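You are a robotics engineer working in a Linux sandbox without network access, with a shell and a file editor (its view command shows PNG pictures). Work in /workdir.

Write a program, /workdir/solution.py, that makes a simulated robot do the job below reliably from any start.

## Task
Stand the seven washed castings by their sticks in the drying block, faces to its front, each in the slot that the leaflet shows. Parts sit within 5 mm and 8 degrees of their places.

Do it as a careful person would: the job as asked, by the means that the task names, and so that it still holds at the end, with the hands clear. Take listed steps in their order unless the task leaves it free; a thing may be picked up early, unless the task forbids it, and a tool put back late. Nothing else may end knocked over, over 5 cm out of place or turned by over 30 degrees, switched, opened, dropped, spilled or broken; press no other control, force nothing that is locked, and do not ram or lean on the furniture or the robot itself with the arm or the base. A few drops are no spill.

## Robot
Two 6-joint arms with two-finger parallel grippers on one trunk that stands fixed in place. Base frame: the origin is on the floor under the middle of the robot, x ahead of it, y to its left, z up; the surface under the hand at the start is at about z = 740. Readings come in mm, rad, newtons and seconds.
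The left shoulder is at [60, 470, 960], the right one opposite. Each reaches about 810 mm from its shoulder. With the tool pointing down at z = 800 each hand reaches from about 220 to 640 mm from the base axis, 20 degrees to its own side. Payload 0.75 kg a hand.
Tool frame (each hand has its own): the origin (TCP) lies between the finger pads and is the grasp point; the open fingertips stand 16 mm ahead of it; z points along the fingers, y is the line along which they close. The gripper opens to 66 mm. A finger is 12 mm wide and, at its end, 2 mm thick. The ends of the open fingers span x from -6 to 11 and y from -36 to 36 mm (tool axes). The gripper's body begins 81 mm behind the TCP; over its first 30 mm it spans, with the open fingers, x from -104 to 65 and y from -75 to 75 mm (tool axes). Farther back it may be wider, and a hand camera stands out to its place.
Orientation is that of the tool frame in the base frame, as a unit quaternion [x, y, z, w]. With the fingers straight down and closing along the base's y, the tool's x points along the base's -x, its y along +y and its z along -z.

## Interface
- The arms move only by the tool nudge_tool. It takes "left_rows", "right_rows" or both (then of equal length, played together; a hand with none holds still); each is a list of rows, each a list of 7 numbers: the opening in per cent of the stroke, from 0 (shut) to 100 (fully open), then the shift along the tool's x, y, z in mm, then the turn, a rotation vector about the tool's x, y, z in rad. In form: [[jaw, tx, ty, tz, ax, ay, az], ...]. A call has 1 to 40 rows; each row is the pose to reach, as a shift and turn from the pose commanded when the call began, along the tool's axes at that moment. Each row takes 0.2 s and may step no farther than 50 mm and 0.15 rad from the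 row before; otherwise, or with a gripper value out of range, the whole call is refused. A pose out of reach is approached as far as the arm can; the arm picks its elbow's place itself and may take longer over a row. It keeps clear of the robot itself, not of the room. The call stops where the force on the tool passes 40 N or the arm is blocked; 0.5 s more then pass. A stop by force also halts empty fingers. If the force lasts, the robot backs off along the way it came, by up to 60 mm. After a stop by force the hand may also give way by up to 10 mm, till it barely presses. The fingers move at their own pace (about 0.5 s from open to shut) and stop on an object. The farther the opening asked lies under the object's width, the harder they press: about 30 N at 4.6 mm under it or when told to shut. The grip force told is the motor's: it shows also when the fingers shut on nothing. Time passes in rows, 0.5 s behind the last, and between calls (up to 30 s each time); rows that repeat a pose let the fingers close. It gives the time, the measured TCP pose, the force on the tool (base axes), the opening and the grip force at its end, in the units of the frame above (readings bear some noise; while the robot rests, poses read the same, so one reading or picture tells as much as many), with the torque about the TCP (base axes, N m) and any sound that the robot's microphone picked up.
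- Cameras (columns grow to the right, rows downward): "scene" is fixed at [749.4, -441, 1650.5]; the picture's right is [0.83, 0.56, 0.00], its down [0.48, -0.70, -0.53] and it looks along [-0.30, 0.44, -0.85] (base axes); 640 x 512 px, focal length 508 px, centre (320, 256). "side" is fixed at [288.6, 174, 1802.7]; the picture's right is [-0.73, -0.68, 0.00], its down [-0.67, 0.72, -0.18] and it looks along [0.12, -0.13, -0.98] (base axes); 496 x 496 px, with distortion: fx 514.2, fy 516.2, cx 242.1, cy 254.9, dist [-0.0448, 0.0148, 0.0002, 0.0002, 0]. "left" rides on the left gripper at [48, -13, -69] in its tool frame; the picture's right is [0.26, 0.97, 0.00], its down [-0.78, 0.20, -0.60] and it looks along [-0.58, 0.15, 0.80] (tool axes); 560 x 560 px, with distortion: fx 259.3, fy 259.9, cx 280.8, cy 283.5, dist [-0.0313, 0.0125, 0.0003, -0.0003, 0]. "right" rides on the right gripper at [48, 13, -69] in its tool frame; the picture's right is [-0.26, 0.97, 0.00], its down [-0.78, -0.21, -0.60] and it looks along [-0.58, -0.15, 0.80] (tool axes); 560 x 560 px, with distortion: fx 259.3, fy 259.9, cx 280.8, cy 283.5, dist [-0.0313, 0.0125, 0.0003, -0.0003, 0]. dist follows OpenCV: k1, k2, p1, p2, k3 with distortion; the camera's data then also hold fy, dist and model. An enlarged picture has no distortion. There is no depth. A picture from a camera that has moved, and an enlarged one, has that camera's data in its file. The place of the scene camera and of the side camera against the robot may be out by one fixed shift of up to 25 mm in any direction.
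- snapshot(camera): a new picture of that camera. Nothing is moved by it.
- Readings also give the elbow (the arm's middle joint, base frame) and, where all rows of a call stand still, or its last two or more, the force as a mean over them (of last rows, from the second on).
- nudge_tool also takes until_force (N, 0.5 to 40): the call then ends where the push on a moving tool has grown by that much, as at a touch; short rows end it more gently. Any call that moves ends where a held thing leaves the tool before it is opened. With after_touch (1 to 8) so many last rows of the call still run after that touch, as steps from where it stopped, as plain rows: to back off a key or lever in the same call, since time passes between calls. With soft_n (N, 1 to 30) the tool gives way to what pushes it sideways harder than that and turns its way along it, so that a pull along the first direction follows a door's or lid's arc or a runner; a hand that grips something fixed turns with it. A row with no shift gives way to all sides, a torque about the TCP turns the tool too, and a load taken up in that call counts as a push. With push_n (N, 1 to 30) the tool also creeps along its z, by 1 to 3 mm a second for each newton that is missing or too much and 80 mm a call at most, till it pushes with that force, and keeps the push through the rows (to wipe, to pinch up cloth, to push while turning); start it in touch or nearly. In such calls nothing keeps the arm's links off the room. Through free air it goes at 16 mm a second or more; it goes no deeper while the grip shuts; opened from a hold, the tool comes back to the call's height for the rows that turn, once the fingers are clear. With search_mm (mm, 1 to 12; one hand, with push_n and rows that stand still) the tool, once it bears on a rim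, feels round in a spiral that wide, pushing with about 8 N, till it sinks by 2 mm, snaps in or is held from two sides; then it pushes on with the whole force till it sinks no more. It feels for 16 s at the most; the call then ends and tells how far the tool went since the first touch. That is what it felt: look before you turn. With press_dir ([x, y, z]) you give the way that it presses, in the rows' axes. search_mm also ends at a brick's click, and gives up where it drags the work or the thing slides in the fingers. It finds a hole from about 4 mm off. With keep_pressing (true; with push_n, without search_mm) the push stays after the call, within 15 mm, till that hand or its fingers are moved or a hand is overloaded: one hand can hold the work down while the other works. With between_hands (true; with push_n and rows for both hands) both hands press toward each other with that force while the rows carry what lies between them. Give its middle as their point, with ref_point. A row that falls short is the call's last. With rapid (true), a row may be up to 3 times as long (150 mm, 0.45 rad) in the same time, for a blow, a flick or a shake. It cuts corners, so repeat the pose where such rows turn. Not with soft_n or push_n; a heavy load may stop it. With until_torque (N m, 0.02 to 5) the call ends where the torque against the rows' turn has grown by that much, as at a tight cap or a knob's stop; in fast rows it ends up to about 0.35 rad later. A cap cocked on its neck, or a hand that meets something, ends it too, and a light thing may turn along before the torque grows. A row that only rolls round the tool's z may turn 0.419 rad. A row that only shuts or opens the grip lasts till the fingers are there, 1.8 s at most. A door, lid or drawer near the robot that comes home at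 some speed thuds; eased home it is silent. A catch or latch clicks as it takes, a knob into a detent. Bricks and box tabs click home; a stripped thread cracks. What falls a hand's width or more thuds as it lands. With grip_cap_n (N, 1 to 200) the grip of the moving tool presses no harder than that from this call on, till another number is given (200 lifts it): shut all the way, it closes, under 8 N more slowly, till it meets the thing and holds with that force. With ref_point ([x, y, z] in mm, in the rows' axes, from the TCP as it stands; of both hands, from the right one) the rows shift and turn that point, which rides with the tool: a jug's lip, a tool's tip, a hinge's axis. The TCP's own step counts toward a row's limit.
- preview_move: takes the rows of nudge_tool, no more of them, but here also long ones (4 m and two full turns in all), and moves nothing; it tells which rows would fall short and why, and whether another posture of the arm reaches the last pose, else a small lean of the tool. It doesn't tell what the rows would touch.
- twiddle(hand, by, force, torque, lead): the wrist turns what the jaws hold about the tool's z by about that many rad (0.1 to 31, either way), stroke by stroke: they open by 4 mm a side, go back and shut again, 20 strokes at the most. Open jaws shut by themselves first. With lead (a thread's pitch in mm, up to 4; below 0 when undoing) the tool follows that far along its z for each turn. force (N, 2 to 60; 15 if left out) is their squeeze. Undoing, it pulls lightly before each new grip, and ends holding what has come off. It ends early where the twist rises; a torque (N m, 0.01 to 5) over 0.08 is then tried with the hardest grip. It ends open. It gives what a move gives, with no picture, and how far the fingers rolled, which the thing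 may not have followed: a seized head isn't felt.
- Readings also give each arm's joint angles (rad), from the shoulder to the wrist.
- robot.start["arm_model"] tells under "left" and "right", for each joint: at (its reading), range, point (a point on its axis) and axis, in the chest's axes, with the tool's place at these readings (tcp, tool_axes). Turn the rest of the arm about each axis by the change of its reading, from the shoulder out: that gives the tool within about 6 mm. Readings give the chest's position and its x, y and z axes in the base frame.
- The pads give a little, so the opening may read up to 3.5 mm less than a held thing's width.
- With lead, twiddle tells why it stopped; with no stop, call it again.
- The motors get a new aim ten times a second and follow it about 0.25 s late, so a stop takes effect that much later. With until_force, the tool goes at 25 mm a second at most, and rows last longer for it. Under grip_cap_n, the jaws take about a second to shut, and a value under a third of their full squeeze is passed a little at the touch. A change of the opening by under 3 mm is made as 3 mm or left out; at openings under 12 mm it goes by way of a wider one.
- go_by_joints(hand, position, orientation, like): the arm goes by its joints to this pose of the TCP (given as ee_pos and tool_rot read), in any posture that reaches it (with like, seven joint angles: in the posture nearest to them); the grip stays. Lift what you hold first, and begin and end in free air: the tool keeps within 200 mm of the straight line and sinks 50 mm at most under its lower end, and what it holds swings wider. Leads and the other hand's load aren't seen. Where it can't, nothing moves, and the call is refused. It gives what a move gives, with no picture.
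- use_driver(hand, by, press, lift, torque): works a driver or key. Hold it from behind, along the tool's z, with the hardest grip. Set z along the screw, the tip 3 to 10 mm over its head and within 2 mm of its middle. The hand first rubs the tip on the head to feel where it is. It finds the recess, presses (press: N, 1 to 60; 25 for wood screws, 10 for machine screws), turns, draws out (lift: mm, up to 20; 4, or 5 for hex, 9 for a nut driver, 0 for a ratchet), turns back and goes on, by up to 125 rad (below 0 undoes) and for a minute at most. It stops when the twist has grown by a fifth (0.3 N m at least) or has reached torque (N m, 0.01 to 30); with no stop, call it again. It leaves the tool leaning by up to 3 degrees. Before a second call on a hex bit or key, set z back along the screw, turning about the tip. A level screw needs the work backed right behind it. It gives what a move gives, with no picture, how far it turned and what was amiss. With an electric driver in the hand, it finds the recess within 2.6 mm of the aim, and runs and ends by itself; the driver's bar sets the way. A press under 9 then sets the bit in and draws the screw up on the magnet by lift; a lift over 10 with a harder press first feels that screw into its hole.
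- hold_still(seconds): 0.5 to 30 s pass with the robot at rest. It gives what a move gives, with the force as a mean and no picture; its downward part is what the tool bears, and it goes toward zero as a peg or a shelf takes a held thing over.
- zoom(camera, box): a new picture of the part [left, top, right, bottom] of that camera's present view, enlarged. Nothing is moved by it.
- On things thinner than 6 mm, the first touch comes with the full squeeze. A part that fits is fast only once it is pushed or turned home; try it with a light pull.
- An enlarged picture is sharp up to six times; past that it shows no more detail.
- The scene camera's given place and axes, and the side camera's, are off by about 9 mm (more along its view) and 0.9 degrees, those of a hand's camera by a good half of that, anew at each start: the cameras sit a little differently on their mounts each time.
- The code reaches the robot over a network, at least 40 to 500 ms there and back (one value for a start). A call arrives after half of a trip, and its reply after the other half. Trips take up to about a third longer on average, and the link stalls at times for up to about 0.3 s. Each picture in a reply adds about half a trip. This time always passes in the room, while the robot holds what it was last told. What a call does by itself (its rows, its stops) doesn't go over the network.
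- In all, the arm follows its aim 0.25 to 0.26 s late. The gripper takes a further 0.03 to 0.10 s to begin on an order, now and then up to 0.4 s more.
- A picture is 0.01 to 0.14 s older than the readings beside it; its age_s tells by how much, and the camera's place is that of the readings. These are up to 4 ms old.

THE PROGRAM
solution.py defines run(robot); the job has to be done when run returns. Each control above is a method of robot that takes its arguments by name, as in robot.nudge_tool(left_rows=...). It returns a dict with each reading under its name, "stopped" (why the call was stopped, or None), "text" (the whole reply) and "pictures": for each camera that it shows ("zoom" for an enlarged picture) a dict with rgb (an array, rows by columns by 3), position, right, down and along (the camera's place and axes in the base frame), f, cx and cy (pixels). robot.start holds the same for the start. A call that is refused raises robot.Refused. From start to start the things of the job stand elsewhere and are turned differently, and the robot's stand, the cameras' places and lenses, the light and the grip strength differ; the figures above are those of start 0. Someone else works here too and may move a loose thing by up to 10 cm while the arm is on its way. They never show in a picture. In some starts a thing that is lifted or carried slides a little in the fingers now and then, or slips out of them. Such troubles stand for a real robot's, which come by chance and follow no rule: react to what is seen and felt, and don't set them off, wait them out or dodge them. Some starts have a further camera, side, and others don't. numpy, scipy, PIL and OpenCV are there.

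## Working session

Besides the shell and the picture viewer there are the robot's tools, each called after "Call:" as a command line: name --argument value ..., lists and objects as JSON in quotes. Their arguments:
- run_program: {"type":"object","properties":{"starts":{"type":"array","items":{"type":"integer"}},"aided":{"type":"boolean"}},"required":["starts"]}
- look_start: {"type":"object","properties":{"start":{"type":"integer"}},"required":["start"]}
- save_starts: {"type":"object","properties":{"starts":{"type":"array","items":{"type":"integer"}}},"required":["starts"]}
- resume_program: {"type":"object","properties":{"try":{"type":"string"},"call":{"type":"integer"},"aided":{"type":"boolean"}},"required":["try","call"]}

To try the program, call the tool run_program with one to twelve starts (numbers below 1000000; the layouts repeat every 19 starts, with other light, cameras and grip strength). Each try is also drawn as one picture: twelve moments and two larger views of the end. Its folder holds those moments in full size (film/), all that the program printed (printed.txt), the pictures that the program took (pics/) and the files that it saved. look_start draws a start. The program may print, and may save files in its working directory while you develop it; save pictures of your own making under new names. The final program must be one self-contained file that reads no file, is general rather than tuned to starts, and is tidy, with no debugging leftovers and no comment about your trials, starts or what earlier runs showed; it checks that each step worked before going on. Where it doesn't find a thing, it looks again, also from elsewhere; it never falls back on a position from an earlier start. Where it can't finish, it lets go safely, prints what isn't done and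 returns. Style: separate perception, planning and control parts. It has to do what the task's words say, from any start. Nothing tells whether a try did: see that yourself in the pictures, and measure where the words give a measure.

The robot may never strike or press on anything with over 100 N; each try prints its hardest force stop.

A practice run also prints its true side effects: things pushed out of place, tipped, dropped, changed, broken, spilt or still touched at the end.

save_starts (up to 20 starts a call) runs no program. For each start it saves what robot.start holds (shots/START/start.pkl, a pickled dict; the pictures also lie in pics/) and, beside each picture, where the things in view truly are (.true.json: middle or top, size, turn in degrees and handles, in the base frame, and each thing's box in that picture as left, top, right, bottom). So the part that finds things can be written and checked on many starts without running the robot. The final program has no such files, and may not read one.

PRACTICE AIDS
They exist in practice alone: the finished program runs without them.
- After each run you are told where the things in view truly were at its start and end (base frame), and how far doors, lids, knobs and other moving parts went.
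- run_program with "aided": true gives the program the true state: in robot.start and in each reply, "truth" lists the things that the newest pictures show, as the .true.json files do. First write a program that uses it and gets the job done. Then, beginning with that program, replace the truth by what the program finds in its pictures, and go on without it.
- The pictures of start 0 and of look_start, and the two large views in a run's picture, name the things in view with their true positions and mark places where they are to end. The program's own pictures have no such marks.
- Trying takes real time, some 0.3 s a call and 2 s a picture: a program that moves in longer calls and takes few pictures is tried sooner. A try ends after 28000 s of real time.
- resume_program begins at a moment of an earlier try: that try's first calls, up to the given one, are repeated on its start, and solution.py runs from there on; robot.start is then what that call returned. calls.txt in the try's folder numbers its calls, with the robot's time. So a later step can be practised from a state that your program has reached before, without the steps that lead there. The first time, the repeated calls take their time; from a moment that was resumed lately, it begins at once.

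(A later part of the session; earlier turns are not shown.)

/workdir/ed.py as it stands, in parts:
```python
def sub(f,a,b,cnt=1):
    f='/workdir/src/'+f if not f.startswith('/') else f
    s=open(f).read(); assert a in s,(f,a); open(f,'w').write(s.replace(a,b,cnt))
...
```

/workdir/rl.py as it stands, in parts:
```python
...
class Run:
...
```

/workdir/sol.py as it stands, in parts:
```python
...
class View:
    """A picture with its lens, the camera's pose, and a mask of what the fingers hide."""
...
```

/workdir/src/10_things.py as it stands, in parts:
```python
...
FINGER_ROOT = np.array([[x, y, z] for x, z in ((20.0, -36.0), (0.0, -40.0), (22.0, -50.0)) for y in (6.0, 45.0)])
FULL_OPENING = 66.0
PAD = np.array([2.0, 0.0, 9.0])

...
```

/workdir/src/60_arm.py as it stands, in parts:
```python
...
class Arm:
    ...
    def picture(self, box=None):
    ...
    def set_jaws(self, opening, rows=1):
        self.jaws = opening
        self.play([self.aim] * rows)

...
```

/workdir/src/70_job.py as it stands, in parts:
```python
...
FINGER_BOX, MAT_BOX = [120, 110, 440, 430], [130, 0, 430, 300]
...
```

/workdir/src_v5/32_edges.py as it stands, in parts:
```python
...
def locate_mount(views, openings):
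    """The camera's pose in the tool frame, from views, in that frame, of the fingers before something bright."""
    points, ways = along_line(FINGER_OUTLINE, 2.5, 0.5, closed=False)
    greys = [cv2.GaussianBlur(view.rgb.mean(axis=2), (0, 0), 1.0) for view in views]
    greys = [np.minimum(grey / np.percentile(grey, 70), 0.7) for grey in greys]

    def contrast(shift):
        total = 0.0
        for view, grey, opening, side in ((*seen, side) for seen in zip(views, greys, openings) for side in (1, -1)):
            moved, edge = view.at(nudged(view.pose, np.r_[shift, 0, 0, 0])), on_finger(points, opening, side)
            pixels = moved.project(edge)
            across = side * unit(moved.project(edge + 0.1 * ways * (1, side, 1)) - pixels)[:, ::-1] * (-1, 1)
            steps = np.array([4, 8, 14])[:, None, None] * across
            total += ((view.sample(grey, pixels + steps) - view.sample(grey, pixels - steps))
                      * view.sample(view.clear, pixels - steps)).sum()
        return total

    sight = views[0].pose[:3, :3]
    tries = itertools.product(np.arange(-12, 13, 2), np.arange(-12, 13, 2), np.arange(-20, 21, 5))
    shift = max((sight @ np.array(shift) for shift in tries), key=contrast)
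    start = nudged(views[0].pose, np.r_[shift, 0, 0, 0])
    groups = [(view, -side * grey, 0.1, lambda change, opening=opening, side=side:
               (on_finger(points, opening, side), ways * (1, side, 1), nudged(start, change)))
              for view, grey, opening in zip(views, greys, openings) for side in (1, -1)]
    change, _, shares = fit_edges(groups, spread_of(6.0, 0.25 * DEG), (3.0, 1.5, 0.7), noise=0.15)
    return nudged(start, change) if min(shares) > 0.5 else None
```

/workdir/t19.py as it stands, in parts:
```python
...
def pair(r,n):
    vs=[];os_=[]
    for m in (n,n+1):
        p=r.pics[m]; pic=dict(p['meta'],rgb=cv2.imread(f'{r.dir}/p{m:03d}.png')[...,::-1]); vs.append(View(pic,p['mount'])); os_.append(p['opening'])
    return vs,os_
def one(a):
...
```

```bash
cd /workdir && cat src/70_job*; cat build.py dev.py
```

```text
# ======================================================================================================
# The job
# ======================================================================================================

FINGER_BOX, MAT_BOX = [120, 110, 440, 430], [130, 0, 430, 300]
# Where a hand stands (x, y to its own side, z, lean) to see its fingers, and to find the board; in the base frame.
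FINGER_LOOKS = ((360, 380, 970, -20), (370, 240, 950, 5), (400, 320, 980, -10), (340, 440, 960, -25))
BOARD_LOOKS = ((370, 240, 950, 5), (400, 330, 950, 5), (350, 160, 950, 0), (420, 240, 970, 15))
# The lines (x, z, lean) along which the hands look the board over.
SURVEY_LINES = ((-50, 940, 5), (-90, 950, 20), (-10, 970, 8))
EDGE_GRIP = (7.0, 11.5)
# How far behind a slot's middle the tip is aimed, attempt after attempt: the camera tells its distance least well.
SLOT_AIMS = (1.2, 3.2, 1.2, -0.8)
MOST_TURNS, MOST_SEARCHES = 12, 3


class Job:
    def __init__(self, robot):
        self.arms = [Arm(robot, side) for side in ("left", "right")]
        self.scene = Scene(None, {})
        self.survey_lines = itertools.cycle(SURVEY_LINES)
        self.stalls = dict.fromkeys(CASTINGS, 0)

    # ---- getting to know the arms and the board ----

    def prepare(self):
        """Find each camera's place on its hand, and each arm's place at the board."""
        for arm in self.arms:
            arm.jump(arm.own_side(*FINGER_LOOKS[0]))
        for arm in self.arms:
            self.find_camera(arm)
            self.find_board(arm)
            self.park(arm)

    @staticmethod
    def find_camera(arm):
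        for spot in FINGER_LOOKS:
            arm.follow([arm.chain.solve(arm.own_side(*spot))], 30)
            views, openings = [], []
            for opening in (44, FULL_OPENING):
                arm.set_jaws(opening, 2)
                views.append(View(arm.picture(FINGER_BOX), arm.told_mount))
                openings.append(arm.opening)
            mount = locate_mount(views, openings)
            if mount is not None:
                trace("mount", mount[:3, 3])
                arm.mount = mount
                return
            trace("EVENT no mount")
        raise Trouble(f"the {arm.side} camera doesn't show the fingers")

    @staticmethod
    def find_board(arm):
        for spot in BOARD_LOOKS:
            arm.follow([arm.chain.solve(arm.own_side(*spot))], 30)
            view = arm.look(MAT_BOX)
            if arm.fix_on_mat(view):
                arm.cast = mat_colour(view)
                return
            trace("EVENT no board")
        raise Trouble(f"the {arm.side} camera doesn't show the board")

    def park(self, arm):
        goal = arm.base() @ arm.own_side(340, 400, 970, 0)
        if np.linalg.norm(difference(goal, arm.pose())[:3]) > 30:
            self.go(arm, goal)

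    def go(self, arm, goal, load=()):
        """Go to a pose by a way that is clear of the things."""
        if self.scene.block is None:
            return arm.slide(goal, pace=30)
        pieces = hand_pieces(FULL_OPENING if arm.jaws > GRIP_OPENING else GRIP_OPENING) + list(load)
        path = route(arm, goal, pieces, self.scene.obstacles)
        if path is None:
            raise Trouble(f"the {arm.side} arm finds no clear way")
        arm.follow(path, 30)

    def look_over(self, x, z, lean):
        """Views of the whole board, taken along a line."""
        views = []
        for arm in self.arms:
            arm.jaws = FULL_OPENING
            spots = [pointing((x, arm.sign * y, z), lean * DEG) for y in range(380, 79, -30)]
            spots = [spot for spot in spots if arm.spare_reach(spot) > 10]
            for spot in spots[:1] + spots[len(spots) // 2:][:1] + spots[-1:]:
                self.go(arm, spot)
                arm.fix_on_mat(arm.look(MAT_BOX))
                views.append(arm.look())
            self.park(arm)
        return views

    def survey(self, wanted):
        """Note where the block and the castings are.  If any of the wanted ones doesn't show, look from elsewhere too."""
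        views = []
        for line in itertools.islice(self.survey_lines, len(SURVEY_LINES)):
            views += self.look_over(*line)
            scene = find_scene(views, self.scene)
            if scene is not None:
                self.scene = scene
                trace("scene", scene.block[:2, 3], sorted(map(CASTINGS.index, scene.done)), {CASTINGS.index(c): p[:3, 3].round() for c, p in scene.poses.items() if c not in scene.done})
                if all(casting in scene.poses for casting in wanted):
                    return
            trace("EVENT survey incomplete")
        if scene is None:
            raise Trouble("the drying block is nowhere to be seen")

    # ---- taking a casting ----

    def come_close(self, move):
        """Bring the open fingers over the stick, looking on the way.  Gives whether the move can go on as planned."""
        arm, casting = move.arm, move.casting
        pose = planned = self.scene.poses[casting]
        arm.jaws = GRIP_OPENING
        self.go(arm, backed(move.tool(pose), HOVER))
        for height in (45, 14):
            arm.slide(backed(move.tool(pose), height), pace=15)
            view = arm.look()
            arm.fix_on_mat(view)
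            pose = fit_casting(arm.placed(view), casting, pose, self.scene.without(casting).lying())
            if pose is None:
                raise Trouble(f"the {casting.name} isn't where it was")
            self.scene = self.scene.with_pose(casting, pose)
            if not still_fits(self.scene, move, planned):
                trace("EVENT replan")
                arm.slide(backed(move.tool(planned), HOVER), pace=20)
                return False
        return True

    def take(self, move):
        """Pinch the stick and lift the casting."""
        arm, casting, pose = move.arm, move.casting, self.scene.poses[move.casting]
        lies_low = grip_depth(inverse(move.tool(pose)) @ pose) > FIRM_GRIP
        goal = raised(move.tool(pose), 2 * lies_low)

        def near_enough():
            miss = difference(goal @ frame(PAD), arm.pose() @ frame(PAD))
            trace("pick miss", miss[:3], miss[3:] / DEG)
            return abs(miss[0]) < 3 and abs(miss[1]) < 2 and -4.5 < miss[2] < 1.2

        arm.slide(raised(goal, 3), pace=6)
        if not (arm.home_in(raised(goal, 1), near_enough) and arm.bow_to(goal[2, 3], 1.2)):
            raise Trouble(f"the fingers don't get down to the {casting.name}'s stick")
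        if lies_low:
            arm.bow(np.zeros(3), arm.pose()[2, 3] - goal[2, 3] + 5)
        arm.pinch()
        if not EDGE_GRIP[0] < arm.opening < EDGE_GRIP[1]:
            raise Trouble(f"the fingers missed the {casting.name}'s stick")
        tool = arm.pose()
        held = between_pads(inverse(tool) @ pose)
        held = fit_held(self.look_at_stick(arm, held), held, CLOSING_DOUBT)
        if held is None:
            raise Trouble(f"the {casting.name}'s stick isn't between the fingers")
        trace("keep", "held", held)
        arm.load, self.scene = (casting, held), self.scene.without(casting)
        arm.slide(raised(tool, 18), pace=6)
        arm.slide(way_up(self.scene, arm, tool), pace=20)

    @staticmethod
    def look_at_stick(arm, held):
        return arm.look(arm.box_around(apply(arm.pose() @ held, [(-6, 0, 0), (gripped_at(held), 0, 0)]))).at(arm.mount)

    def hold_has_lasted(self, arm):
        """Whether the stick lies in the fingers as before.  If it doesn't, note roughly how it lies now."""
        casting, held = arm.load
        if not arm.holds_something():
            raise Trouble(f"the {casting.name} fell")
        flipped = arm.opening < EDGE_GRIP[0]
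        found = None if flipped else fit_held(self.look_at_stick(arm, held), held, SWING_DOUBT)
        if unmoved(held, found):
            return True
        arm.load = casting, search_held(arm.look().at(arm.mount), casting, held, flipped) if found is None else found
        trace("EVENT moved in hand", round(gripped_at(arm.load[1]) - gripped_at(held)), round((lean_of(held) - lean_of(arm.load[1])) / DEG), round(np.arcsin(-arm.load[1][1, 2]) / DEG))
        return False

    # ---- laying it down ----

    def lay_down(self, arm, rest=None):
        """Lay the casting on the rails: at this rest if possible, else at a free one."""
        for _ in range(3):
            casting, held = arm.load
            found = way_down(self.scene, self.arms, arm, casting, held, rest)
            if found is None:
                raise Trouble(f"there is no place to lay the {casting.name} down")
            rest, tool = found
            trace("lay down", rest[:3, 3], lean_of(held) / DEG, turn_vector((inverse(rest) @ tool @ held)[:3, :3]) / DEG, tool[:3, 3])
            load = load_piece(casting, held)
            arm.slide(raised(arm.pose(), max(0.0, RAIL_Z + 40 - apply(arm.pose(), load.corners)[:, 2].min())), pace=15)
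            self.go(arm, backed(tool, HOVER, 0.3), [load])
            if self.hold_has_lasted(arm) or held_alike(held, arm.load[1]):
                break
        arm.fix_on_mat(arm.look(MAT_BOX))
        arm.slide(raised(tool, 30), pace=12)
        arm.slide(raised(tool, 3), pace=6, touching=True)
        arm.bow_to(tool[2, 3] - 0.3, 1.0)
        arm.relax()
        arm.let_go(GRIP_OPENING)
        self.scene = self.scene.with_pose(casting, rest)
        finger_under_stick = abs(tool[2, 1]) > 0.3
        arm.slide(tool @ frame((0, 0, -30)) if finger_under_stick else backed(tool, 18), pace=10)
        arm.slide(backed(tool, HOVER), pace=15)

    # ---- standing it up ----

    def fix_on_block(self, arm, view):
        """Learn where the arm is from a view, past the held stick, of the marks on the block."""
        shaft = apply(arm.pose() @ arm.load[1], at_height(rectangle((35, 0), np.array([36, STICK_HALF_WIDTH + 1])), 0.0))
        found = locate_at_block(without_things(view, [shaft]), self.scene.block, arm.camera_doubt())
        return found is not None and arm.learn(found[0], found[1] + spread_of(0.05, 0.02 * DEG))

    def aim_at_slot(self, arm):
        """Look at the stick over its slot, and learn where the arm is.  Gives the casting's pose in the tool frame, or None."""
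        casting, held = arm.load
        marks = apply(self.scene.block, at_height([np.add(casting.slot, (-9, -12)), np.add(dot_of(casting), (-9, 9))], BLOCK_Z))
        view = arm.look(arm.box_around(np.vstack([marks, apply(arm.pose() @ held, [(gripped_at(held) - 8, 0, 0)])])))
        found = fit_held(view.at(arm.mount), held, SWING_DOUBT)
        if not unmoved(held, found):
            raise Trouble(f"the {casting.name} has moved in the fingers")
        return found if self.fix_on_block(arm, view) else None

    def sink(self, arm, casting, held, behind):
        """Put the stick's tip into the slot's mouth, aiming that far behind it, and the stick down.  Gives whether it went in."""
        block, tip = self.scene.block, held[:3, 3]
        mouth, way = standing(block, casting, 0.0, -behind), arm.shoulder_way(tip)

        def miss():
            return apply(arm.pose(), tip) - mouth[:3, 3]

        def near_enough():
            across = (miss() - way * miss()[2] / way[2]) @ block[:3, :3]
            trace("slot miss", across[:2], round(miss()[2], 1), difference(mouth, arm.pose() @ held)[3:] / DEG)
            return abs(across[0]) < 0.6 and abs(across[1]) < 1.1 and 1 < miss()[2] < 7

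        arm.home_in(nudged(mouth, np.r_[4 * way / way[2], 0, 0, 0]) @ inverse(held), near_enough)
        arm.bow(tip, miss()[2] + 5)
        trace("bow", behind, miss())
        # An arm that is held up gives way outwards, which would wedge the tip: so aim inwards, the more the more it strays.
        inwards, push = 1.5 * unit(way * (-1, -1, 0) * np.sign(way[2])), 5.0
        shift = inwards
        while miss()[2] > 1.5 - SLOT_DEPTH and push < 12 and np.linalg.norm(miss()[:2]) < 5 and arm.opening > EDGE_GRIP[0]:
            last = miss()[2]
            arm.press(nudged(mouth, np.r_[shift + (0, 0, last - push), 0, 0, 0]) @ inverse(held))
            trace("sink", push, shift[:2], miss(), difference(mouth, arm.pose() @ held)[3:] / DEG)
            if miss()[2] < last - 2.5:
                shift, push = miss() * (0.3, 0.3, 0), 6.0
            else:
                shift, push = shift - miss() * (1, 1, 0) + inwards, push + 2.5
        arm.relax()
        return miss()[2] < -0.7 * SLOT_DEPTH

    def insert(self, arm):
        """Carry the casting to its slot and put its stick in."""
        casting, held = arm.load

        def tool(*stage):
            return standing(self.scene.block, casting, *stage) @ inverse(held)

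        for stage in SLOT_LOOKS:
            self.go(arm, tool(*stage), [load_piece(casting, held)])
            if not self.hold_has_lasted(arm):
                raise Trouble(f"the {casting.name} has moved in the fingers")
            if self.fix_on_block(arm, arm.look()):
                break
            trace("EVENT no block at first look")
        else:
            raise Trouble("the block isn't where it was")
        for _ in range(3):
            arm.slide(tool(18), tool(9), pace=8)
            seen = self.aim_at_slot(arm)
            if seen is None:
                trace("EVENT no block at close look")
                continue
            if self.sink(arm, casting, seen, SLOT_AIMS[self.stalls[casting] % len(SLOT_AIMS)]):
                view = arm.look(arm.box_around(apply(standing(self.scene.block, casting), [(12, -15, 0), (12, 32, 0), (50, 0, 0)])))
                if goes_into_slot(view, self.scene.block, casting, arm.pose() @ seen, gripped_at(seen) - 4):
                    return
                break
            trace("EVENT stall")
            self.stalls[casting] += 1
            arm.slide(raised(arm.pose(), BLOCK_Z + 16 - apply(arm.pose(), held[:3, 3])[2]), pace=5, touching=True)
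        raise Trouble(f"the {casting.name}'s stick doesn't go into its slot")

    def stand(self, arm):
        """Stand the casting in its slot, let go, and see that it stays."""
        casting = arm.load[0]
        self.insert(arm)
        arm.let_go(GRIP_OPENING)
        self.scene = self.scene.with_standing(casting)
        arm.slide(arm.pose() @ frame((0, 0, -30)), pace=8)
        arm.jaws = 50
        arm.slide(nudged(arm.pose(), np.r_[-25, 0, 10, 0, 0, 0]), pace=15)
        if not stands_in_slot(arm.look(), self.scene.block, casting):
            self.scene = replace(self.scene, done=self.scene.done - {casting})
            raise Trouble(f"the {casting.name} doesn't seem to stand in its slot")
        arm.jaws = GRIP_OPENING

    # ---- when a step goes wrong ----

    @staticmethod
    def draw_back(arm):
        """Take the hand away from where it is: a load upwards, out of any slot, and level fingers out from under a casting."""
        tool = arm.pose()
        level = tool[2, 2] > -0.6 and arm.load is None
        arm.slide(tool @ frame((0, 0, -35)) if level else raised(tool, 32), pace=8, touching=True)
        arm.slide(nudged(arm.pose(), np.r_[-30, 0, 25, 0, 0, 0]), pace=15, touching=True)
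        arm.regain_aim()

    def put_back(self, arm):
        """Take a casting to where it shows against the mat, see how it is held, and lay it down."""
        casting, held = arm.load
        any_swing = load_piece(casting, *(swung(held, angle) for angle in np.arange(0, 360, 30) * DEG))
        spot = next((spot for spot in (pointing((-70, arm.pose()[1, 3] + arm.sign * aside, 900), 15 * DEG) for aside in range(0, 400, 25))
                     if arm.spare_reach(spot) > 20), arm.pose())
        self.go(arm, spot, [any_swing])
        self.hold_has_lasted(arm)
        self.lay_down(arm)

    def clear(self, arm):
        """Get a hand empty and out of the way."""
        for attempt in range(4):
            try:
                if arm.load is None or not arm.holds_something():
                    arm.let_go(max(arm.jaws, GRIP_OPENING))
                elif attempt == 3:
                    arm.set_down(BOARD_Z + 20, GRIP_OPENING)
                self.draw_back(arm)
                if arm.load is not None:
                    self.put_back(arm)
                return self.park(arm)
            except MISHAPS as trouble:
                report(trouble)
        raise Trouble(f"the {arm.side} hand can't be got clear")

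    # ---- the whole ----

    def carry_out(self, move):
        arm = move.arm
        trace("MOVE", CASTINGS.index(move.casting), arm.side, move.along, round(move.lean / DEG), None if move.rest is None else move.rest[:2, 3])
        for other in self.arms:
            if other is not arm:
                self.park(other)
        if self.come_close(move):
            # Only a stick that lay level is sure to be gripped square; any other is put right on the rails first.
            square = tilt_of(self.scene.poses[move.casting]) < 3 * DEG
            self.take(move)
            if self.hold_has_lasted(arm) and square and move.rest is None and can_stand(self.scene, arm, *arm.load):
                self.stand(arm)
            else:
                self.lay_down(arm, move.rest)

    def work(self):
        """Stand the castings, row by row.  A casting is given up when it has had its turns, or can't be found or taken."""
        self.prepare()
        self.survey(CASTINGS)
        turns, searches = dict.fromkeys(CASTINGS, MOST_TURNS), 0
        while left := [casting for casting in CASTINGS if casting not in self.scene.done and turns[casting] > 0]:
            due = [casting for casting in left if casting.step == left[0].step]
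            move = next_move(self.scene, self.arms, due)
            if move is None and searches == MOST_SEARCHES:
                turns.update(dict.fromkeys(due, 0))
                searches = 0
            elif move is None:
                trace("EVENT no move")
                searches += 1
                self.survey(due)
            else:
                turns[move.casting] -= 1
                try:
                    self.carry_out(move)
                except MISHAPS as trouble:
                    report(trouble)
                    self.clear(move.arm)
                    self.survey(left)
            if len(self.scene.done) == len(CASTINGS):
                self.survey(CASTINGS)

    def run(self):
        try:
            self.work()
        except MISHAPS as trouble:
            report(trouble)
        for arm in self.arms:
            try:
                self.park(arm)
            except MISHAPS as trouble:
                report(trouble)
        left = [casting.name for casting in CASTINGS if casting not in self.scene.done]
        print(f"Not done: the {', the '.join(left)}." if left else "All seven castings stand in their slots.")


def report(trouble):
    trace("EVENT", trouble if isinstance(trouble, Trouble) else "CRASH " + repr(trouble))


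def run(robot):
    Job(robot).run()
import glob,sys
src=''.join(open(f).read() for f in sorted(glob.glob('/workdir/src/*.py'))).rstrip('\n')+'\n'
open('/workdir/sol.py','w').write(src)
if len(sys.argv)>1:
    open('/workdir/solution.py','w').write(src+''.join('\n'+open(a).read() for a in sys.argv[1:] if a!='final'))


# ---- development hooks ----
import pickle as _pickle, time as _time
np.set_printoptions(suppress=True, linewidth=220, precision=2)
_LOG, _TXT, _N = [], open("log.txt", "w"), [0]


def trace(*w):
    if w[0] == "picture":
        arm, p = w[1], w[2]; _N[0] += 1
        cv2.imwrite(f"p{_N[0]:03d}.png", p["rgb"][..., ::-1])
        _LOG.append(("picture", _N[0], arm.side, {k: v for k, v in p.items() if k != "rgb"}, arm.pose(), arm.mount, arm.opening, arm.cast, arm.joints, arm.camera_doubt()))
        print(f"  [p{_N[0]:03d} {arm.side} f={p['f']:.0f} tcp {arm.pose()[:3, 3].round(1)}]", file=_TXT)
    elif w[0] == "play":
        arm, r = w[1], w[2]; h = arm.side
        print(f"  t={r['t']} {h} tcp {arm.pose()[:3, 3].round(1)} o {arm.opening} F {r[h + '_contact_force']} e {(1e3 * (arm.joints - arm.aim)).round().astype(int)} {r['stopped'] or ''} {r.get('sound') or r.get('sounds') or ''}", file=_TXT)
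        _LOG.append(("play", h, {k: v for k, v in r.items() if k != "pictures"}, arm.aim, arm.joints))
    elif w[0] in ("fix", "follow", "keep"):
        _LOG.append(w)
        if w[0] == "follow": print("      miss", (1e3 * (w[4] - w[2])).round().astype(int), "turn", (1e3 * w[3]).round().astype(int), file=_TXT)
    else:
        print(*w, file=_TXT)
        if str(w[0]).startswith("EVENT"): print(_N[0], " ".join(map(str, w))[6:70])
    _TXT.flush()


_run = run


def run(robot):
    try:
        _run(robot)
        p = robot.snapshot(camera="scene")["pictures"]["scene"]; cv2.imwrite("end_scene.png", p["rgb"][..., ::-1])
    finally:
        _pickle.dump(_LOG, open("log.pkl", "wb"))
```

```bash
cd /workdir && cat t19.py; echo ------; cat t20.py; echo -----; cat t21.py; echo ----; cat t22.py; cat ed.py
```

```text
import sys,glob,os
from rl import *
import sol
from multiprocessing import Pool
def pair(r,n):
    vs=[];os_=[]
    for m in (n,n+1):
        p=r.pics[m]; pic=dict(p['meta'],rgb=cv2.imread(f'{r.dir}/p{m:03d}.png')[...,::-1]); vs.append(View(pic,p['mount'])); os_.append(p['opening'])
    return vs,os_
def one(a):
    r=Run(a[0]); vs,o=pair(r,a[1]); got=[]; fe=sol.fit_edges
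    def spy(*x,**k):
        out=fe(*x,**k); got.append(out); got.append(x[0]); return out
    sol.fit_edges=spy; m=sol.locate_mount(vs,o); sol.fit_edges=fe
    ch,sp,sh=got[0]; ims=[bgr(v) for v in vs]
    for i,g in enumerate(got[1]):
        pts,_,pose=g[3](ch); dots(ims[i//2],g[0].at(pose).project(pts),r=1.5)
    return a,o,vs[0].pose[:3,3],pose[:3,3],turn_vector(pose[:3,:3]@vs[0].pose[:3,:3].T)/DEG,np.array(sh),ims
if __name__=='__main__':
    R=[one(('025_start121',n)) for n in (1,3,5,8,10,12)]
    for r in R: print(*r[:6])
    cv2.imwrite('v/a.png',np.vstack([np.hstack([i[100:] for i in R[k][6]+R[k+1][6][1:]]) for k in (0,3)]))
------
from t19 import *
import re
def fit(vs,o,m0,sd):
    points, ways = along_line(FINGER_OUTLINE, 1.5, 0.5, closed=False)
    greys = [cv2.GaussianBlur(view.rgb.mean(axis=2), (0, 0), 1.0) for view in vs]
    greys = [np.minimum(grey / np.percentile(grey, 70), 0.7) for grey in greys]
    groups=[(v,-s*g,0.1,lambda c,k=k,s=s:(on_finger(points,o[k]+c[6+k]+s*c[8]*(k==0),s),ways*(1,s,1),nudged(m0,c[:6]))) for k,(v,g) in enumerate(zip(vs,greys)) for s in (1,-1)]
    ch,sp,sh=fit_edges(groups,block_diag(spread_of(6.0,0.5*DEG),np.diag(np.array(sd)**2)),(1.5,0.7,0.4),noise=0.08)
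    return ch,sp,sh
def run1(name):
    r=Run(name); out=[]; txt=open(r.dir+'/log.txt').read()
    st={'left':[0,0],'right':[0,0]}; side=None
    for l in txt.split('\n'):
        if l.startswith('MOVE'): side=l.split()[2]
        if l.startswith('bow ') and not l.startswith('bow to'): st[side][0]+=1
        if l.startswith('EVENT stall'): st[side][1]+=1
    for side in ('left','right'):
        ns=[n for n,p in r.pics.items() if p['side']==side]; n=ns[0]; vs,o=pair(r,n)
        m0=r.pics[ns[-1]]['mount'] if name!='025_start121' else frame([49.4,11.8,-72.5] if side=='right' else [46.9,-8.8,-68.3],vs[0].pose[:3,:3])
        a=fit(vs,o,m0,(2,2,0.001)); b=fit(vs,[o[0],66],m0,(2,0.001,0.001))
        out.append(f"{name[4:]} {side[0]} o {o} free d_o {a[0][6:8]} dep {a[0][:3]@m0[:3,2]:5.2f} | full=66 d_o {b[0][6]:5.2f} dep {b[0][:3]@m0[:3,2]:5.2f} min {min(b[2]):.2f} stalls {st[side]}")
    return out
if __name__=='__main__':
    names=[os.path.basename(d) for p in sys.argv[1:] for d in sorted(glob.glob(f'runs/{p}*'))]
    with Pool() as p: print('\n'.join(sum(p.map(run1,names),[])))
-----
import sys,glob,re,numpy as np
num=lambda s:[float(x) for x in re.findall(r'-?\d+\.?\d*(?:e-?\d+)?',s)]
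def rows(d):
    out=[];cur=None
    for l in open(d+'/log.txt'):
        if l.startswith('MOVE'): w=l.split(); k,side,along,lean=w[1:5]; first=None
        elif l.startswith('  [p'): pic=int(l[4:7])
        elif l.startswith('held'):
            h=num(l)
            if first is None: first=h
        elif l.startswith('bow ') and not l.startswith('bow to'):
            b=num(l); cur=dict(run=d[5:],pic=pic,k=int(k),side=side[0],along=along,lean=lean,swing=h[4],w=h[6],w0=first[6],dx0=first[0],aim=b[0],bow=b[1:],sinks=[],stall=False); out.append(cur)
        elif l.startswith('sink'): cur['sinks'].append(num(l)[3:6])
        elif l.startswith('EVENT stall'): cur['stall']=True
    return out
if __name__=='__main__':
  for p in sys.argv[1:]:
    for d in sorted(glob.glob(f'runs/{p}*')):
      for c in sorted(rows(d),key=lambda c:c['side']):
        deep=[s for s in c['sinks'] if -21<s[2]<-6]
        print(c['run'][-3:],c['pic'],c['side'],c['k'],c['along'],c['lean'],f"sw {c['swing']:5.1f} w {c['w0']:5.2f} {c['w']:5.2f} dx0 {c['dx0']:4.1f} aim {c['aim']:4.1f} bow x {c['aim']+c['bow'][0]:4.1f} z {c['bow'][2]:4.1f}",'STALL' if c['stall'] else f"slot x {c['aim']+np.mean([s[0] for s in deep]):4.1f} n {len(c['sinks'])}" if deep else '')
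----
from t21 import *
import cv2
np.set_printoptions(suppress=True,precision=2,linewidth=200)
C=[c for p in sys.argv[1:] for d in sorted(glob.glob(f'runs/{p}*')) for c in rows(d)]
for c in C:
    deep=[s for s in c['sinks'] if -21<s[2]<-6]; c['x']=c['aim']+np.mean([s[0] for s in deep]) if deep and not c['stall'] else None
ok=[c for c in C if c['x'] is not None]; st=[c for c in C if c['stall']]; print(len(ok),len(st))
y=np.array([c['x'] for c in ok])
for keys in ((),('w',),('dx0',),('swing',),('w','dx0'),('w','dx0','swing')):
    X=lambda cs:np.array([[1]+[c[k] for k in keys] for c in cs]); A=X(ok); wt=np.ones(len(y))
    for _ in range(10): b=np.linalg.lstsq(A*wt[:,None],y*wt,rcond=None)[0]; r=y-A@b; wt=1/np.sqrt(1+(r/0.8)**2)
    print(keys,b,'sd',r.std().round(2),'mad',(1.48*np.median(abs(r))).round(2),'stall aim-pred',np.array([c['aim'] for c in st])-X(st)@b if keys==('w',) else '')
im=np.full((500,900,3),255,np.uint8); P=lambda w,x:(int(450+w*1800),int(350-x*70))
for x in range(-2,5): cv2.line(im,P(-1,x),P(1,x),(220,220,220)); cv2.putText(im,str(x),P(-.24,x),0,.5,0)
for w in np.arange(-.2,.21,.05): cv2.line(im,P(w,-9),P(w,9),(220,220,220)); cv2.putText(im,f'{w:.2f}',P(w,-1.9),0,.4,0)
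for c in ok: cv2.circle(im,P(c['w']+np.random.uniform(-.004,.004),c['x']),3,(0,150,0) if c['side']=='l' else (200,0,0),-1)
for c in st: cv2.drawMarker(im,P(c['w'],c['aim']+np.random.uniform(-.1,.1)),(0,0,255),cv2.MARKER_TILTED_CROSS,10,2)
cv2.imwrite('v/a.png',im)
def sub(f,a,b,cnt=1):
    f='/workdir/src/'+f if not f.startswith('/') else f
    s=open(f).read(); assert a in s,(f,a); open(f,'w').write(s.replace(a,b,cnt))
def between(f,a,b,new):
    f='/workdir/src/'+f if not f.startswith('/') else f
    s=open(f).read(); i=s.index(a); j=s.index(b,i) if b else len(s); open(f,'w').write(s[:i]+new+s[j:])
```

```bash
cd /workdir && ls runs | sed 's/_start.*//' | uniq -c | tail -12; python t22.py 025 ; python t21.py 025 | grep -B1 -A2 STALL | head -90
```

```text
      3 014
      6 015
      2 016
      2 017
     10 018
      1 019
      1 020
      1 021
      1 022
     12 023
      1 024
     12 025
77 14
() [0.96] sd 0.71 mad 0.54 stall aim-pred 
('w',) [0.63 9.45] sd 0.85 mad 0.53 stall aim-pred [0.94 2.66 1.89 1.23 4.46 0.28 2.   0.66 2.57 0.57 0.47 2.57 1.13 2.94]
('dx0',) [ 0.88 -0.22] sd 0.69 mad 0.64 stall aim-pred 
('swing',) [ 0.83 -0.41] sd 0.69 mad 0.56 stall aim-pred 
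('w', 'dx0') [ 0.52  9.93 -0.32] sd 0.85 mad 0.57 stall aim-pred 
('w', 'dx0', 'swing') [ 0.5   9.41 -0.3  -0.17] sd 0.84 mad 0.57 stall aim-pred 
120 243 l 4 50 25 sw  -0.4 w -0.11  0.03 dx0 -0.1 aim  1.2 bow x  0.5 z -2.2 slot x  0.3 n 4
120 55 r 3 50 25 sw   0.3 w -0.05 -0.04 dx0  0.5 aim  1.2 bow x  2.6 z  1.4 STALL
120 78 r 3 50 25 sw   0.3 w -0.04 -0.01 dx0 -0.5 aim  3.2 bow x  4.7 z  1.1 STALL
120 137 r 3 50 25 sw   0.2 w -0.15 -0.14 dx0  0.5 aim  1.2 bow x  3.1 z  2.3 STALL
120 180 r 3 50 25 sw   0.3 w -0.07 -0.03 dx0  0.2 aim -0.8 bow x -0.7 z -2.5 slot x -0.5 n 6
120 234 r 6 50 25 sw  -0.1 w -0.03  0.04 dx0 -0.1 aim  1.2 bow x  1.3 z -0.1 slot x  1.1 n 5
--
123 178 l 4 50 25 sw  -0.5 w -0.12  0.05 dx0 -0.9 aim  1.2 bow x  0.5 z -6.3 slot x  0.9 n 3
123 34 r 3 50 25 sw   0.3 w  0.03 -0.07 dx0  0.1 aim  1.2 bow x  2.9 z  0.1 STALL
123 35 r 3 50 25 sw  -0.8 w  0.03 -0.20 dx0  0.1 aim  3.2 bow x  3.9 z -0.3 STALL
123 58 r 3 50 25 sw   0.5 w  0.21  0.09 dx0 -1.7 aim  1.2 bow x  1.1 z -1.9 slot x  2.4 n 5
123 131 r 1 50 25 sw  -0.1 w -0.01 -0.00 dx0 -0.6 aim  1.2 bow x  1.5 z -3.7 slot x  0.5 n 3
--
126 79 l 5 50 25 sw  -0.3 w -0.08  0.04 dx0 -0.3 aim  1.2 bow x  1.6 z -1.9 slot x  0.7 n 3
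126 97 l 4 50 25 sw   0.1 w  0.07  0.03 dx0  0.0 aim  1.2 bow x  2.7 z -0.1 STALL
126 120 l 4 50 25 sw  -0.3 w -0.06  0.06 dx0 -0.1 aim  3.2 bow x  4.1 z -0.6 STALL
126 143 l 4 50 25 sw  -0.3 w -0.07  0.05 dx0  0.3 aim  1.2 bow x  2.1 z -1.4 slot x  1.4 n 4
126 25 r 1 50 25 sw  -0.2 w -0.01  0.06 dx0 -0.2 aim  1.2 bow x  1.4 z -1.0 slot x  1.2 n 3
--
128 25 l 2 50 25 sw  -0.1 w -0.17  0.05 dx0 -0.7 aim  1.2 bow x  0.4 z -4.5 slot x  1.1 n 5
128 40 l 0 50 25 sw  -0.2 w -0.25 -0.01 dx0 -0.1 aim  1.2 bow x  2.8 z  0.6 STALL
128 63 l 0 50 25 sw  -0.4 w -0.29 -0.00 dx0 -0.3 aim  3.2 bow x  4.1 z  0.2 STALL
128 86 l 0 50 25 sw  -0.2 w -0.23  0.00 dx0 -0.1 aim  1.2 bow x  2.9 z  0.2 STALL
128 109 l 0 50 25 sw  -0.3 w -0.21  0.06 dx0 -0.9 aim -0.8 bow x  0.6 z -3.7 slot x -1.3 n 3
128 139 l 1 50 25 sw   0.8 w -0.18  0.02 dx0 -0.4 aim  1.2 bow x  1.8 z -0.7 slot x  0.3 n 4
128 168 l 5 50 25 sw  -0.5 w -0.20  0.05 dx0 -0.7 aim  1.2 bow x  1.1 z -4.5 slot x  1.0 n 3
128 216 l 4 50 25 sw  -0.3 w -0.14  0.01 dx0 -0.0 aim  1.2 bow x  3.8 z  0.4 STALL
128 262 l 4 50 25 sw  -0.4 w -0.18  0.00 dx0 -0.2 aim  3.2 bow x  4.8 z  0.2 STALL
128 305 l 4 50 25 sw  -0.6 w -0.22  0.04 dx0 -0.3 aim  1.2 bow x  1.6 z -1.2 slot x  1.2 n 4
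128 124 r 3 50 25 sw   0.2 w -0.08 -0.02 dx0  0.0 aim  1.2 bow x  2.0 z  0.9 slot x  0.1 n 5
--
129 153 l 4 50 25 sw  -1.1 w -0.19  0.23 dx0  0.1 aim  1.2 bow x  2.2 z  0.1 slot x  1.2 n 3
129 37 r 3 50 25 sw   0.6 w -0.08 -0.06 dx0  0.5 aim  1.2 bow x  2.3 z  0.9 STALL
129 60 r 3 50 25 sw   0.4 w -0.09 -0.04 dx0 -0.3 aim  3.2 bow x  4.1 z  0.8 STALL
129 61 r 3 50 25 sw  -1.7 w -0.09 -0.03 dx0 -0.3 aim  1.2 bow x  1.8 z -0.5 slot x  2.1 n 4
129 117 r 2 50 25 sw  -0.4 w -0.14  0.01 dx0 -1.0 aim  1.2 bow x  0.6 z -5.5 slot x  1.2 n 3
```

```bash
cd /workdir && cp -r src src_v6 && cat > /tmp/e.py <<'EOF'
from ed import *
sub('70_job.py','SLOT_AIMS = (1.2, 3.2, 1.2, -0.8)','SLOT_AIMS = (0.6, -1.0, 0.6, 2.0)')
sub('70_job.py','''            views, openings = [], []
            for opening in (44, FULL_OPENING):
                arm.set_jaws(opening, 2)
                views.append(View(arm.picture(FINGER_BOX), arm.told_mount))
                openings.append(arm.opening)
            mount = locate_mount(views, openings)
''','''            views = []
            for opening in (44, FULL_OPENING):
                arm.set_jaws(opening, 2)
                views.append(View(arm.picture(FINGER_BOX), arm.told_mount))
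            mount = locate_mount(views, (44 - JAW_LAG, FULL_OPENING))
''')
sub('10_things.py','FULL_OPENING = 66.0\n','# The fingers\' widest opening, and how much they fall short of a smaller one.\nFULL_OPENING, JAW_LAG = 66.0, 0.55\n')
sub('32_edges.py','if min(shares) > 0.5 else None','if np.mean(shares) > 0.6 and min(shares) > 0.3 else None')
EOF
PYTHONPATH=.:$PYTHONPATH python /tmp/e.py && python build.py dev.py && cat > t23.py <<'EOF'
from t19 import *
def run1(name):
    r=Run(name); out=[]
    for side in ('left','right'):
        ns=[n for n,p in r.pics.items() if p['side']==side]; n=ns[0]; vs,o=pair(r,n)
        res=[]
        for oo in (o,(43.45,66.0)):
            got=[]; fe=sol.fit_edges
            def spy(*x,**k):
                out=fe(*x,**k); got.append(out); return out
            sol.fit_edges=spy; m=sol.locate_mount(vs,oo); sol.fit_edges=fe
            res.append((m,got[0][2]))
        d=(res[1][0][:3,3]-res[0][0][:3,3])@res[1][0][:3,:3] if res[0][0] is not None and res[1][0] is not None else None
        out.append(f"{name[4:]} {side[0]} o {o} old min {min(res[0][1]):.2f} new {np.round(res[1][1],2)} d {d}")
    return out
if __name__=='__main__':
    names=[os.path.basename(d) for p in sys.argv[1:] for d in sorted(glob.glob(f'runs/{p}*'))]
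    with Pool() as p: print('\n'.join(sum(p.map(run1,names),[])))
EOF
python t23.py 025 023 | cut -c1-150
```

```text
start103 l o [44.0, 65.9] old min 1.00 new [1. 1. 1. 1.] d [-0.14 -0.06  0.14]
start103 r o [44.0, 65.9] old min 0.80 new [0.95 1.   0.9  1.  ] d [ 0.09 -0.03  0.2 ]
start120 l o [44.1, 66.1] old min 0.95 new [1.   1.   1.   0.95] d [ 0.12 -0.08  0.51]
start120 r o [44.1, 66.1] old min 1.00 new [1. 1. 1. 1.] d [-0.09 -0.02  0.39]
start121 l o [44.2, 65.9] old min 0.40 new [1. 1. 1. 1.] d [-0.17  0.02  0.09]
start121 r o [44.2, 65.9] old min 0.40 new [1. 1. 1. 1.] d [ 0.47 -0.01  0.12]
start122 l o [44.0, 66.0] old min 0.95 new [1. 1. 1. 1.] d [ 0.32 -0.02  0.19]
start122 r o [44.0, 66.0] old min 0.80 new [0.95 1.   0.8  1.  ] d [ 0.28 -0.25  0.61]
start123 l o [43.9, 66.0] old min 1.00 new [1. 1. 1. 1.] d [-0.09 -0.09  0.26]
start123 r o [43.9, 66.0] old min 1.00 new [1. 1. 1. 1.] d [-0.12 -0.    0.21]
start124 l o [44.0, 66.1] old min 0.95 new [1. 1. 1. 1.] d [ 0.19 -0.08  0.4 ]
start124 r o [44.0, 66.1] old min 1.00 new [1. 1. 1. 1.] d [ 0.04 -0.07  0.39]
start125 l o [43.9, 66.0] old min 1.00 new [1. 1. 1. 1.] d [ 0.13 -0.01  0.23]
start125 r o [43.9, 66.0] old min 1.00 new [1. 1. 1. 1.] d [-0.22 -0.02  0.24]
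start126 l o [44.1, 65.9] old min 0.80 new [1. 1. 1. 1.] d [-0.18 -0.04  0.19]
start126 r o [44.1, 65.9] old min 0.85 new [1. 1. 1. 1.] d [0.1  0.05 0.1 ]
start127 l o [44.1, 66.0] old min 1.00 new [1. 1. 1. 1.] d [ 0.2  -0.01  0.22]
start127 r o [44.1, 66.0] old min 0.65 new [0.7  1.   0.85 1.  ] d [ 0.12 -0.08  0.37]
start128 l o [43.9, 66.0] old min 0.95 new [1.   1.   1.   0.95] d [-0.   -0.09  0.24]
start128 r o [43.9, 66.0] old min 1.00 new [1. 1. 1. 1.] d [-0.21 -0.04  0.22]
start129 l o [44.0, 66.0] old min 1.00 new [1.  0.9 1.  1. ] d [ 0.   -0.13  0.3 ]
start129 r o [44.0, 66.0] old min 1.00 new [1. 1. 1. 1.] d [ 0.02 -0.1   0.41]
start130 l o [44.2, 65.9] old min 0.60 new [1. 1. 1. 1.] d [-0.24  0.01  0.15]
start130 r o [44.2, 65.9] old min 0.55 new [1. 1. 1. 1.] d [ 0.09 -0.01  0.14]
start103 l o [44.0, 65.9] old min 1.00 new [1. 1. 1. 1.] d [-0.14 -0.06  0.14]
start103 r o [44.0, 65.9] old min 0.80 new [0.95 1.   0.8  1.  ] d [ 0.09 -0.07  0.29]
start105 l o [43.9, 66.0] old min 0.95 new [1.   1.   1.   0.95] d [-0.06 -0.08  0.36]
start105 r o [43.9, 66.0] old min 1.00 new [1. 1. 1. 1.] d [ 0.04 -0.05  0.24]
start110 l o [44.0, 66.0] old min 1.00 new [1. 1. 1. 1.] d [ 0.09 -0.1   0.33]
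start110 r o [44.0, 66.0] old min 0.95 new [1. 1. 1. 1.] d [-0.03 -0.04  0.29]
start111 l o [44.0, 65.9] old min 1.00 new [1. 1. 1. 1.] d [ 0.08 -0.05  0.15]
start111 r o [44.0, 65.9] old min 0.95 new [1. 1. 1. 1.] d [-0.35  0.07  0.06]
start112 l o [44.0, 65.9] old min 1.00 new [1. 1. 1. 1.] d [-0.01 -0.03  0.09]
start112 r o [44.0, 65.9] old min 1.00 new [1. 1. 1. 1.] d [-0.04 -0.01  0.14]
start113 l o [44.0, 66.0] old min 1.00 new [1. 1. 1. 1.] d [-0.01 -0.04  0.28]
start113 r o [44.0, 66.0] old min 0.80 new [0.85 1.   0.85 1.  ] d [ 0.31 -0.05  0.28]
start114 l o [43.9, 66.1] old min 1.00 new [1. 1. 1. 1.] d [ 0.04 -0.12  0.44]
start114 r o [43.9, 66.1] old min 1.00 new [1. 1. 1. 1.] d [-0.03 -0.12  0.42]
start115 l o [43.9, 66.0] old min 1.00 new [1. 1. 1. 1.] d [ 0.01 -0.07  0.23]
start115 r o [43.9, 66.0] old min 1.00 new [1. 1. 1. 1.] d [-0.11 -0.01  0.29]
start116 l o [44.1, 65.9] old min 0.65 new [1. 1. 1. 1.] d [-0.21  0.02  0.1 ]
start116 r o [44.1, 65.9] old min 0.80 new [1.   1.   0.95 1.  ] d [ 0.28 -0.05  0.25]
start117 l o [43.9, 66.0] old min 1.00 new [1. 1. 1. 1.] d [-0.1  -0.1   0.34]
start117 r o [43.9, 66.0] old min 1.00 new [1. 1. 1. 1.] d [ 0.   -0.09  0.28]
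start118 l o [43.9, 65.9] old min 1.00 new [1. 1. 1. 1.] d [-0.18 -0.1   0.15]
start118 r o [43.9, 65.9] old min 1.00 new [1. 1. 1. 1.] d [0.12 0.   0.11]
start119 l o [43.9, 66.0] old min 1.00 new [1. 1. 1. 1.] d [-0.05 -0.06  0.26]
start119 r o [43.9, 66.0] old min 0.95 new [1. 1. 1. 1.] d [-0.08 -0.03  0.23]
```

```bash
cd /workdir && sed -i 's/SLOT_AIMS = (0.6, -1.0, 0.6, 2.0)/SLOT_AIMS = (0.5, -1.1, 0.5, 1.9)/' src/70_job.py; cat lg.sh; ./lg.sh 025_start125 66 69 170 | tail -25; echo; ./lg.sh 025_start124 119 120 170 | tail -50
```

```text
#!/bin/bash
# lg.sh run from to : log between pictures
sed -n "/\[p$(printf %03d $2) /,/\[p$(printf %03d $3) /p" runs/$1/log.txt | cut -c1-${4:-140}
slot miss [-0.45  1.33] 3.7 [-0.29 -0.11 -0.18]
  t=499.9 left tcp [ 41.6  18.9 857.1] o 8.8 F [1.6, -4.2, -3.2] e [  0  46   2   4 -10   1]  
      miss [-1 -1  0  4 -2 -3] turn [ -6 -14   9   8   9 -10]
  t=501.9 left tcp [ 39.1  11.1 852.5] o 8.8 F [-2.4, 5.0, 1.2] e [-3 10  9 10  6 -8]  
      miss [ 0  0 -1  2  1 -7] turn [  7  15 -10 -15 -10  17]
slot miss [-0.13  0.31] 4.2 [-0.31 -0.05  0.09]
  t=503.2 left tcp [ 38.2  10.8 845.4] o 8.8 F [-0.7, 3.4, 1.2] e [-2  5 10  6 -1  4]  
bow 1.2 [-0.99 -1.09 -2.99]
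  t=506.3 left tcp [ 38.1  12.7 841. ] o 8.8 F [0.4, -2.1, 0.7] e [ 0 10  4  4 -2  4]  
sink 5.0 [-0.5   1.41] [-0.63  0.16 -7.23] [0.34 0.11 0.  ]
  t=509.3 left tcp [ 38.8  11.3 835.2] o 8.8 F [-1.7, 1.6, 2.5] e [-2  9  3 10 -6 -8]  
sink 6.0 [-0.19  0.05] [ -0.23  -0.83 -13.1 ] [-0.02 -0.21  0.17]
  t=512.4 left tcp [ 38.7  11.3 829.9] o 8.8 F [-2.7, 1.3, 2.3] e [-1  9  4  7 -3 -9]  
sink 6.0 [-0.07 -0.25] [ -0.14  -0.67 -18.36] [-0.19 -0.01  0.18]
  t=515.4 left tcp [ 38.4  11.8 824.3] o 8.8 F [-1.1, 0.3, 1.0] e [ 0  9  8  1 -1  4]  
sink 6.0 [-0.04 -0.2 ] [ -0.18  -0.45 -23.96] [0.1  0.22 0.06]
  t=516.7 left tcp [ 38.5  11.9 824.2] o 8.8 F [0.3, -1.1, -0.9] e [-2 28  7  5 -3  2]  
  [p068 left f=844 tcp [ 38.2  11.9 824.1]]
shaft [ 0.   -0.07  0.26 -0.01  0.44 -0.32] 1.0 0.76
  t=518.7 left tcp [ 38.9  12.  824.8] o 23.9 F [0.6, 0.1, -0.6] e [-2 28  5  5 -1  3]  
  t=521.2 left tcp [ 12.1  11.8 838.5] o 23.9 F [0.6, -4.3, -3.2] e [-3 47 -3  6 -6 -2]  
      miss [ 0  1 -5  3  5  3] turn [ 27 -25  26  15  20   5]
  t=523.2 left tcp [-12.8  11.7 849.2] o 49.9 F [2.3, -5.2, -2.9] e [-3 45  0  0 -7 -3]  
      miss [ 0 -1  2 -5  0  3] turn [ 42 -33  33  24  31   7]
  [p069 left f=259 tcp [-13.2  11.6 848.8]]

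  [p119 left f=259 tcp [-18.5 268.1 814.4]]
learn left [-5.03 -2.21 -0.23 -0.18  1.09 -0.01] 3 [1.01 0.5  0.39 0.14 0.41 0.08]
fit casting [-56.7 265.  761. ] [-0. -0.  0.] [array([0.47, 0.98])]
  t=663.7 left tcp [ -1.4 265.5 782. ] o 23.8 F [-3.8, 1.0, 1.8] e [-6 22  9  9  9 -9]  
      miss [-1  7 -4  1  7 -1] turn [-10  65 -45 -10 -46  -4]
  [p120 left f=259 tcp [ -1.6 265.2 781.6]]
```

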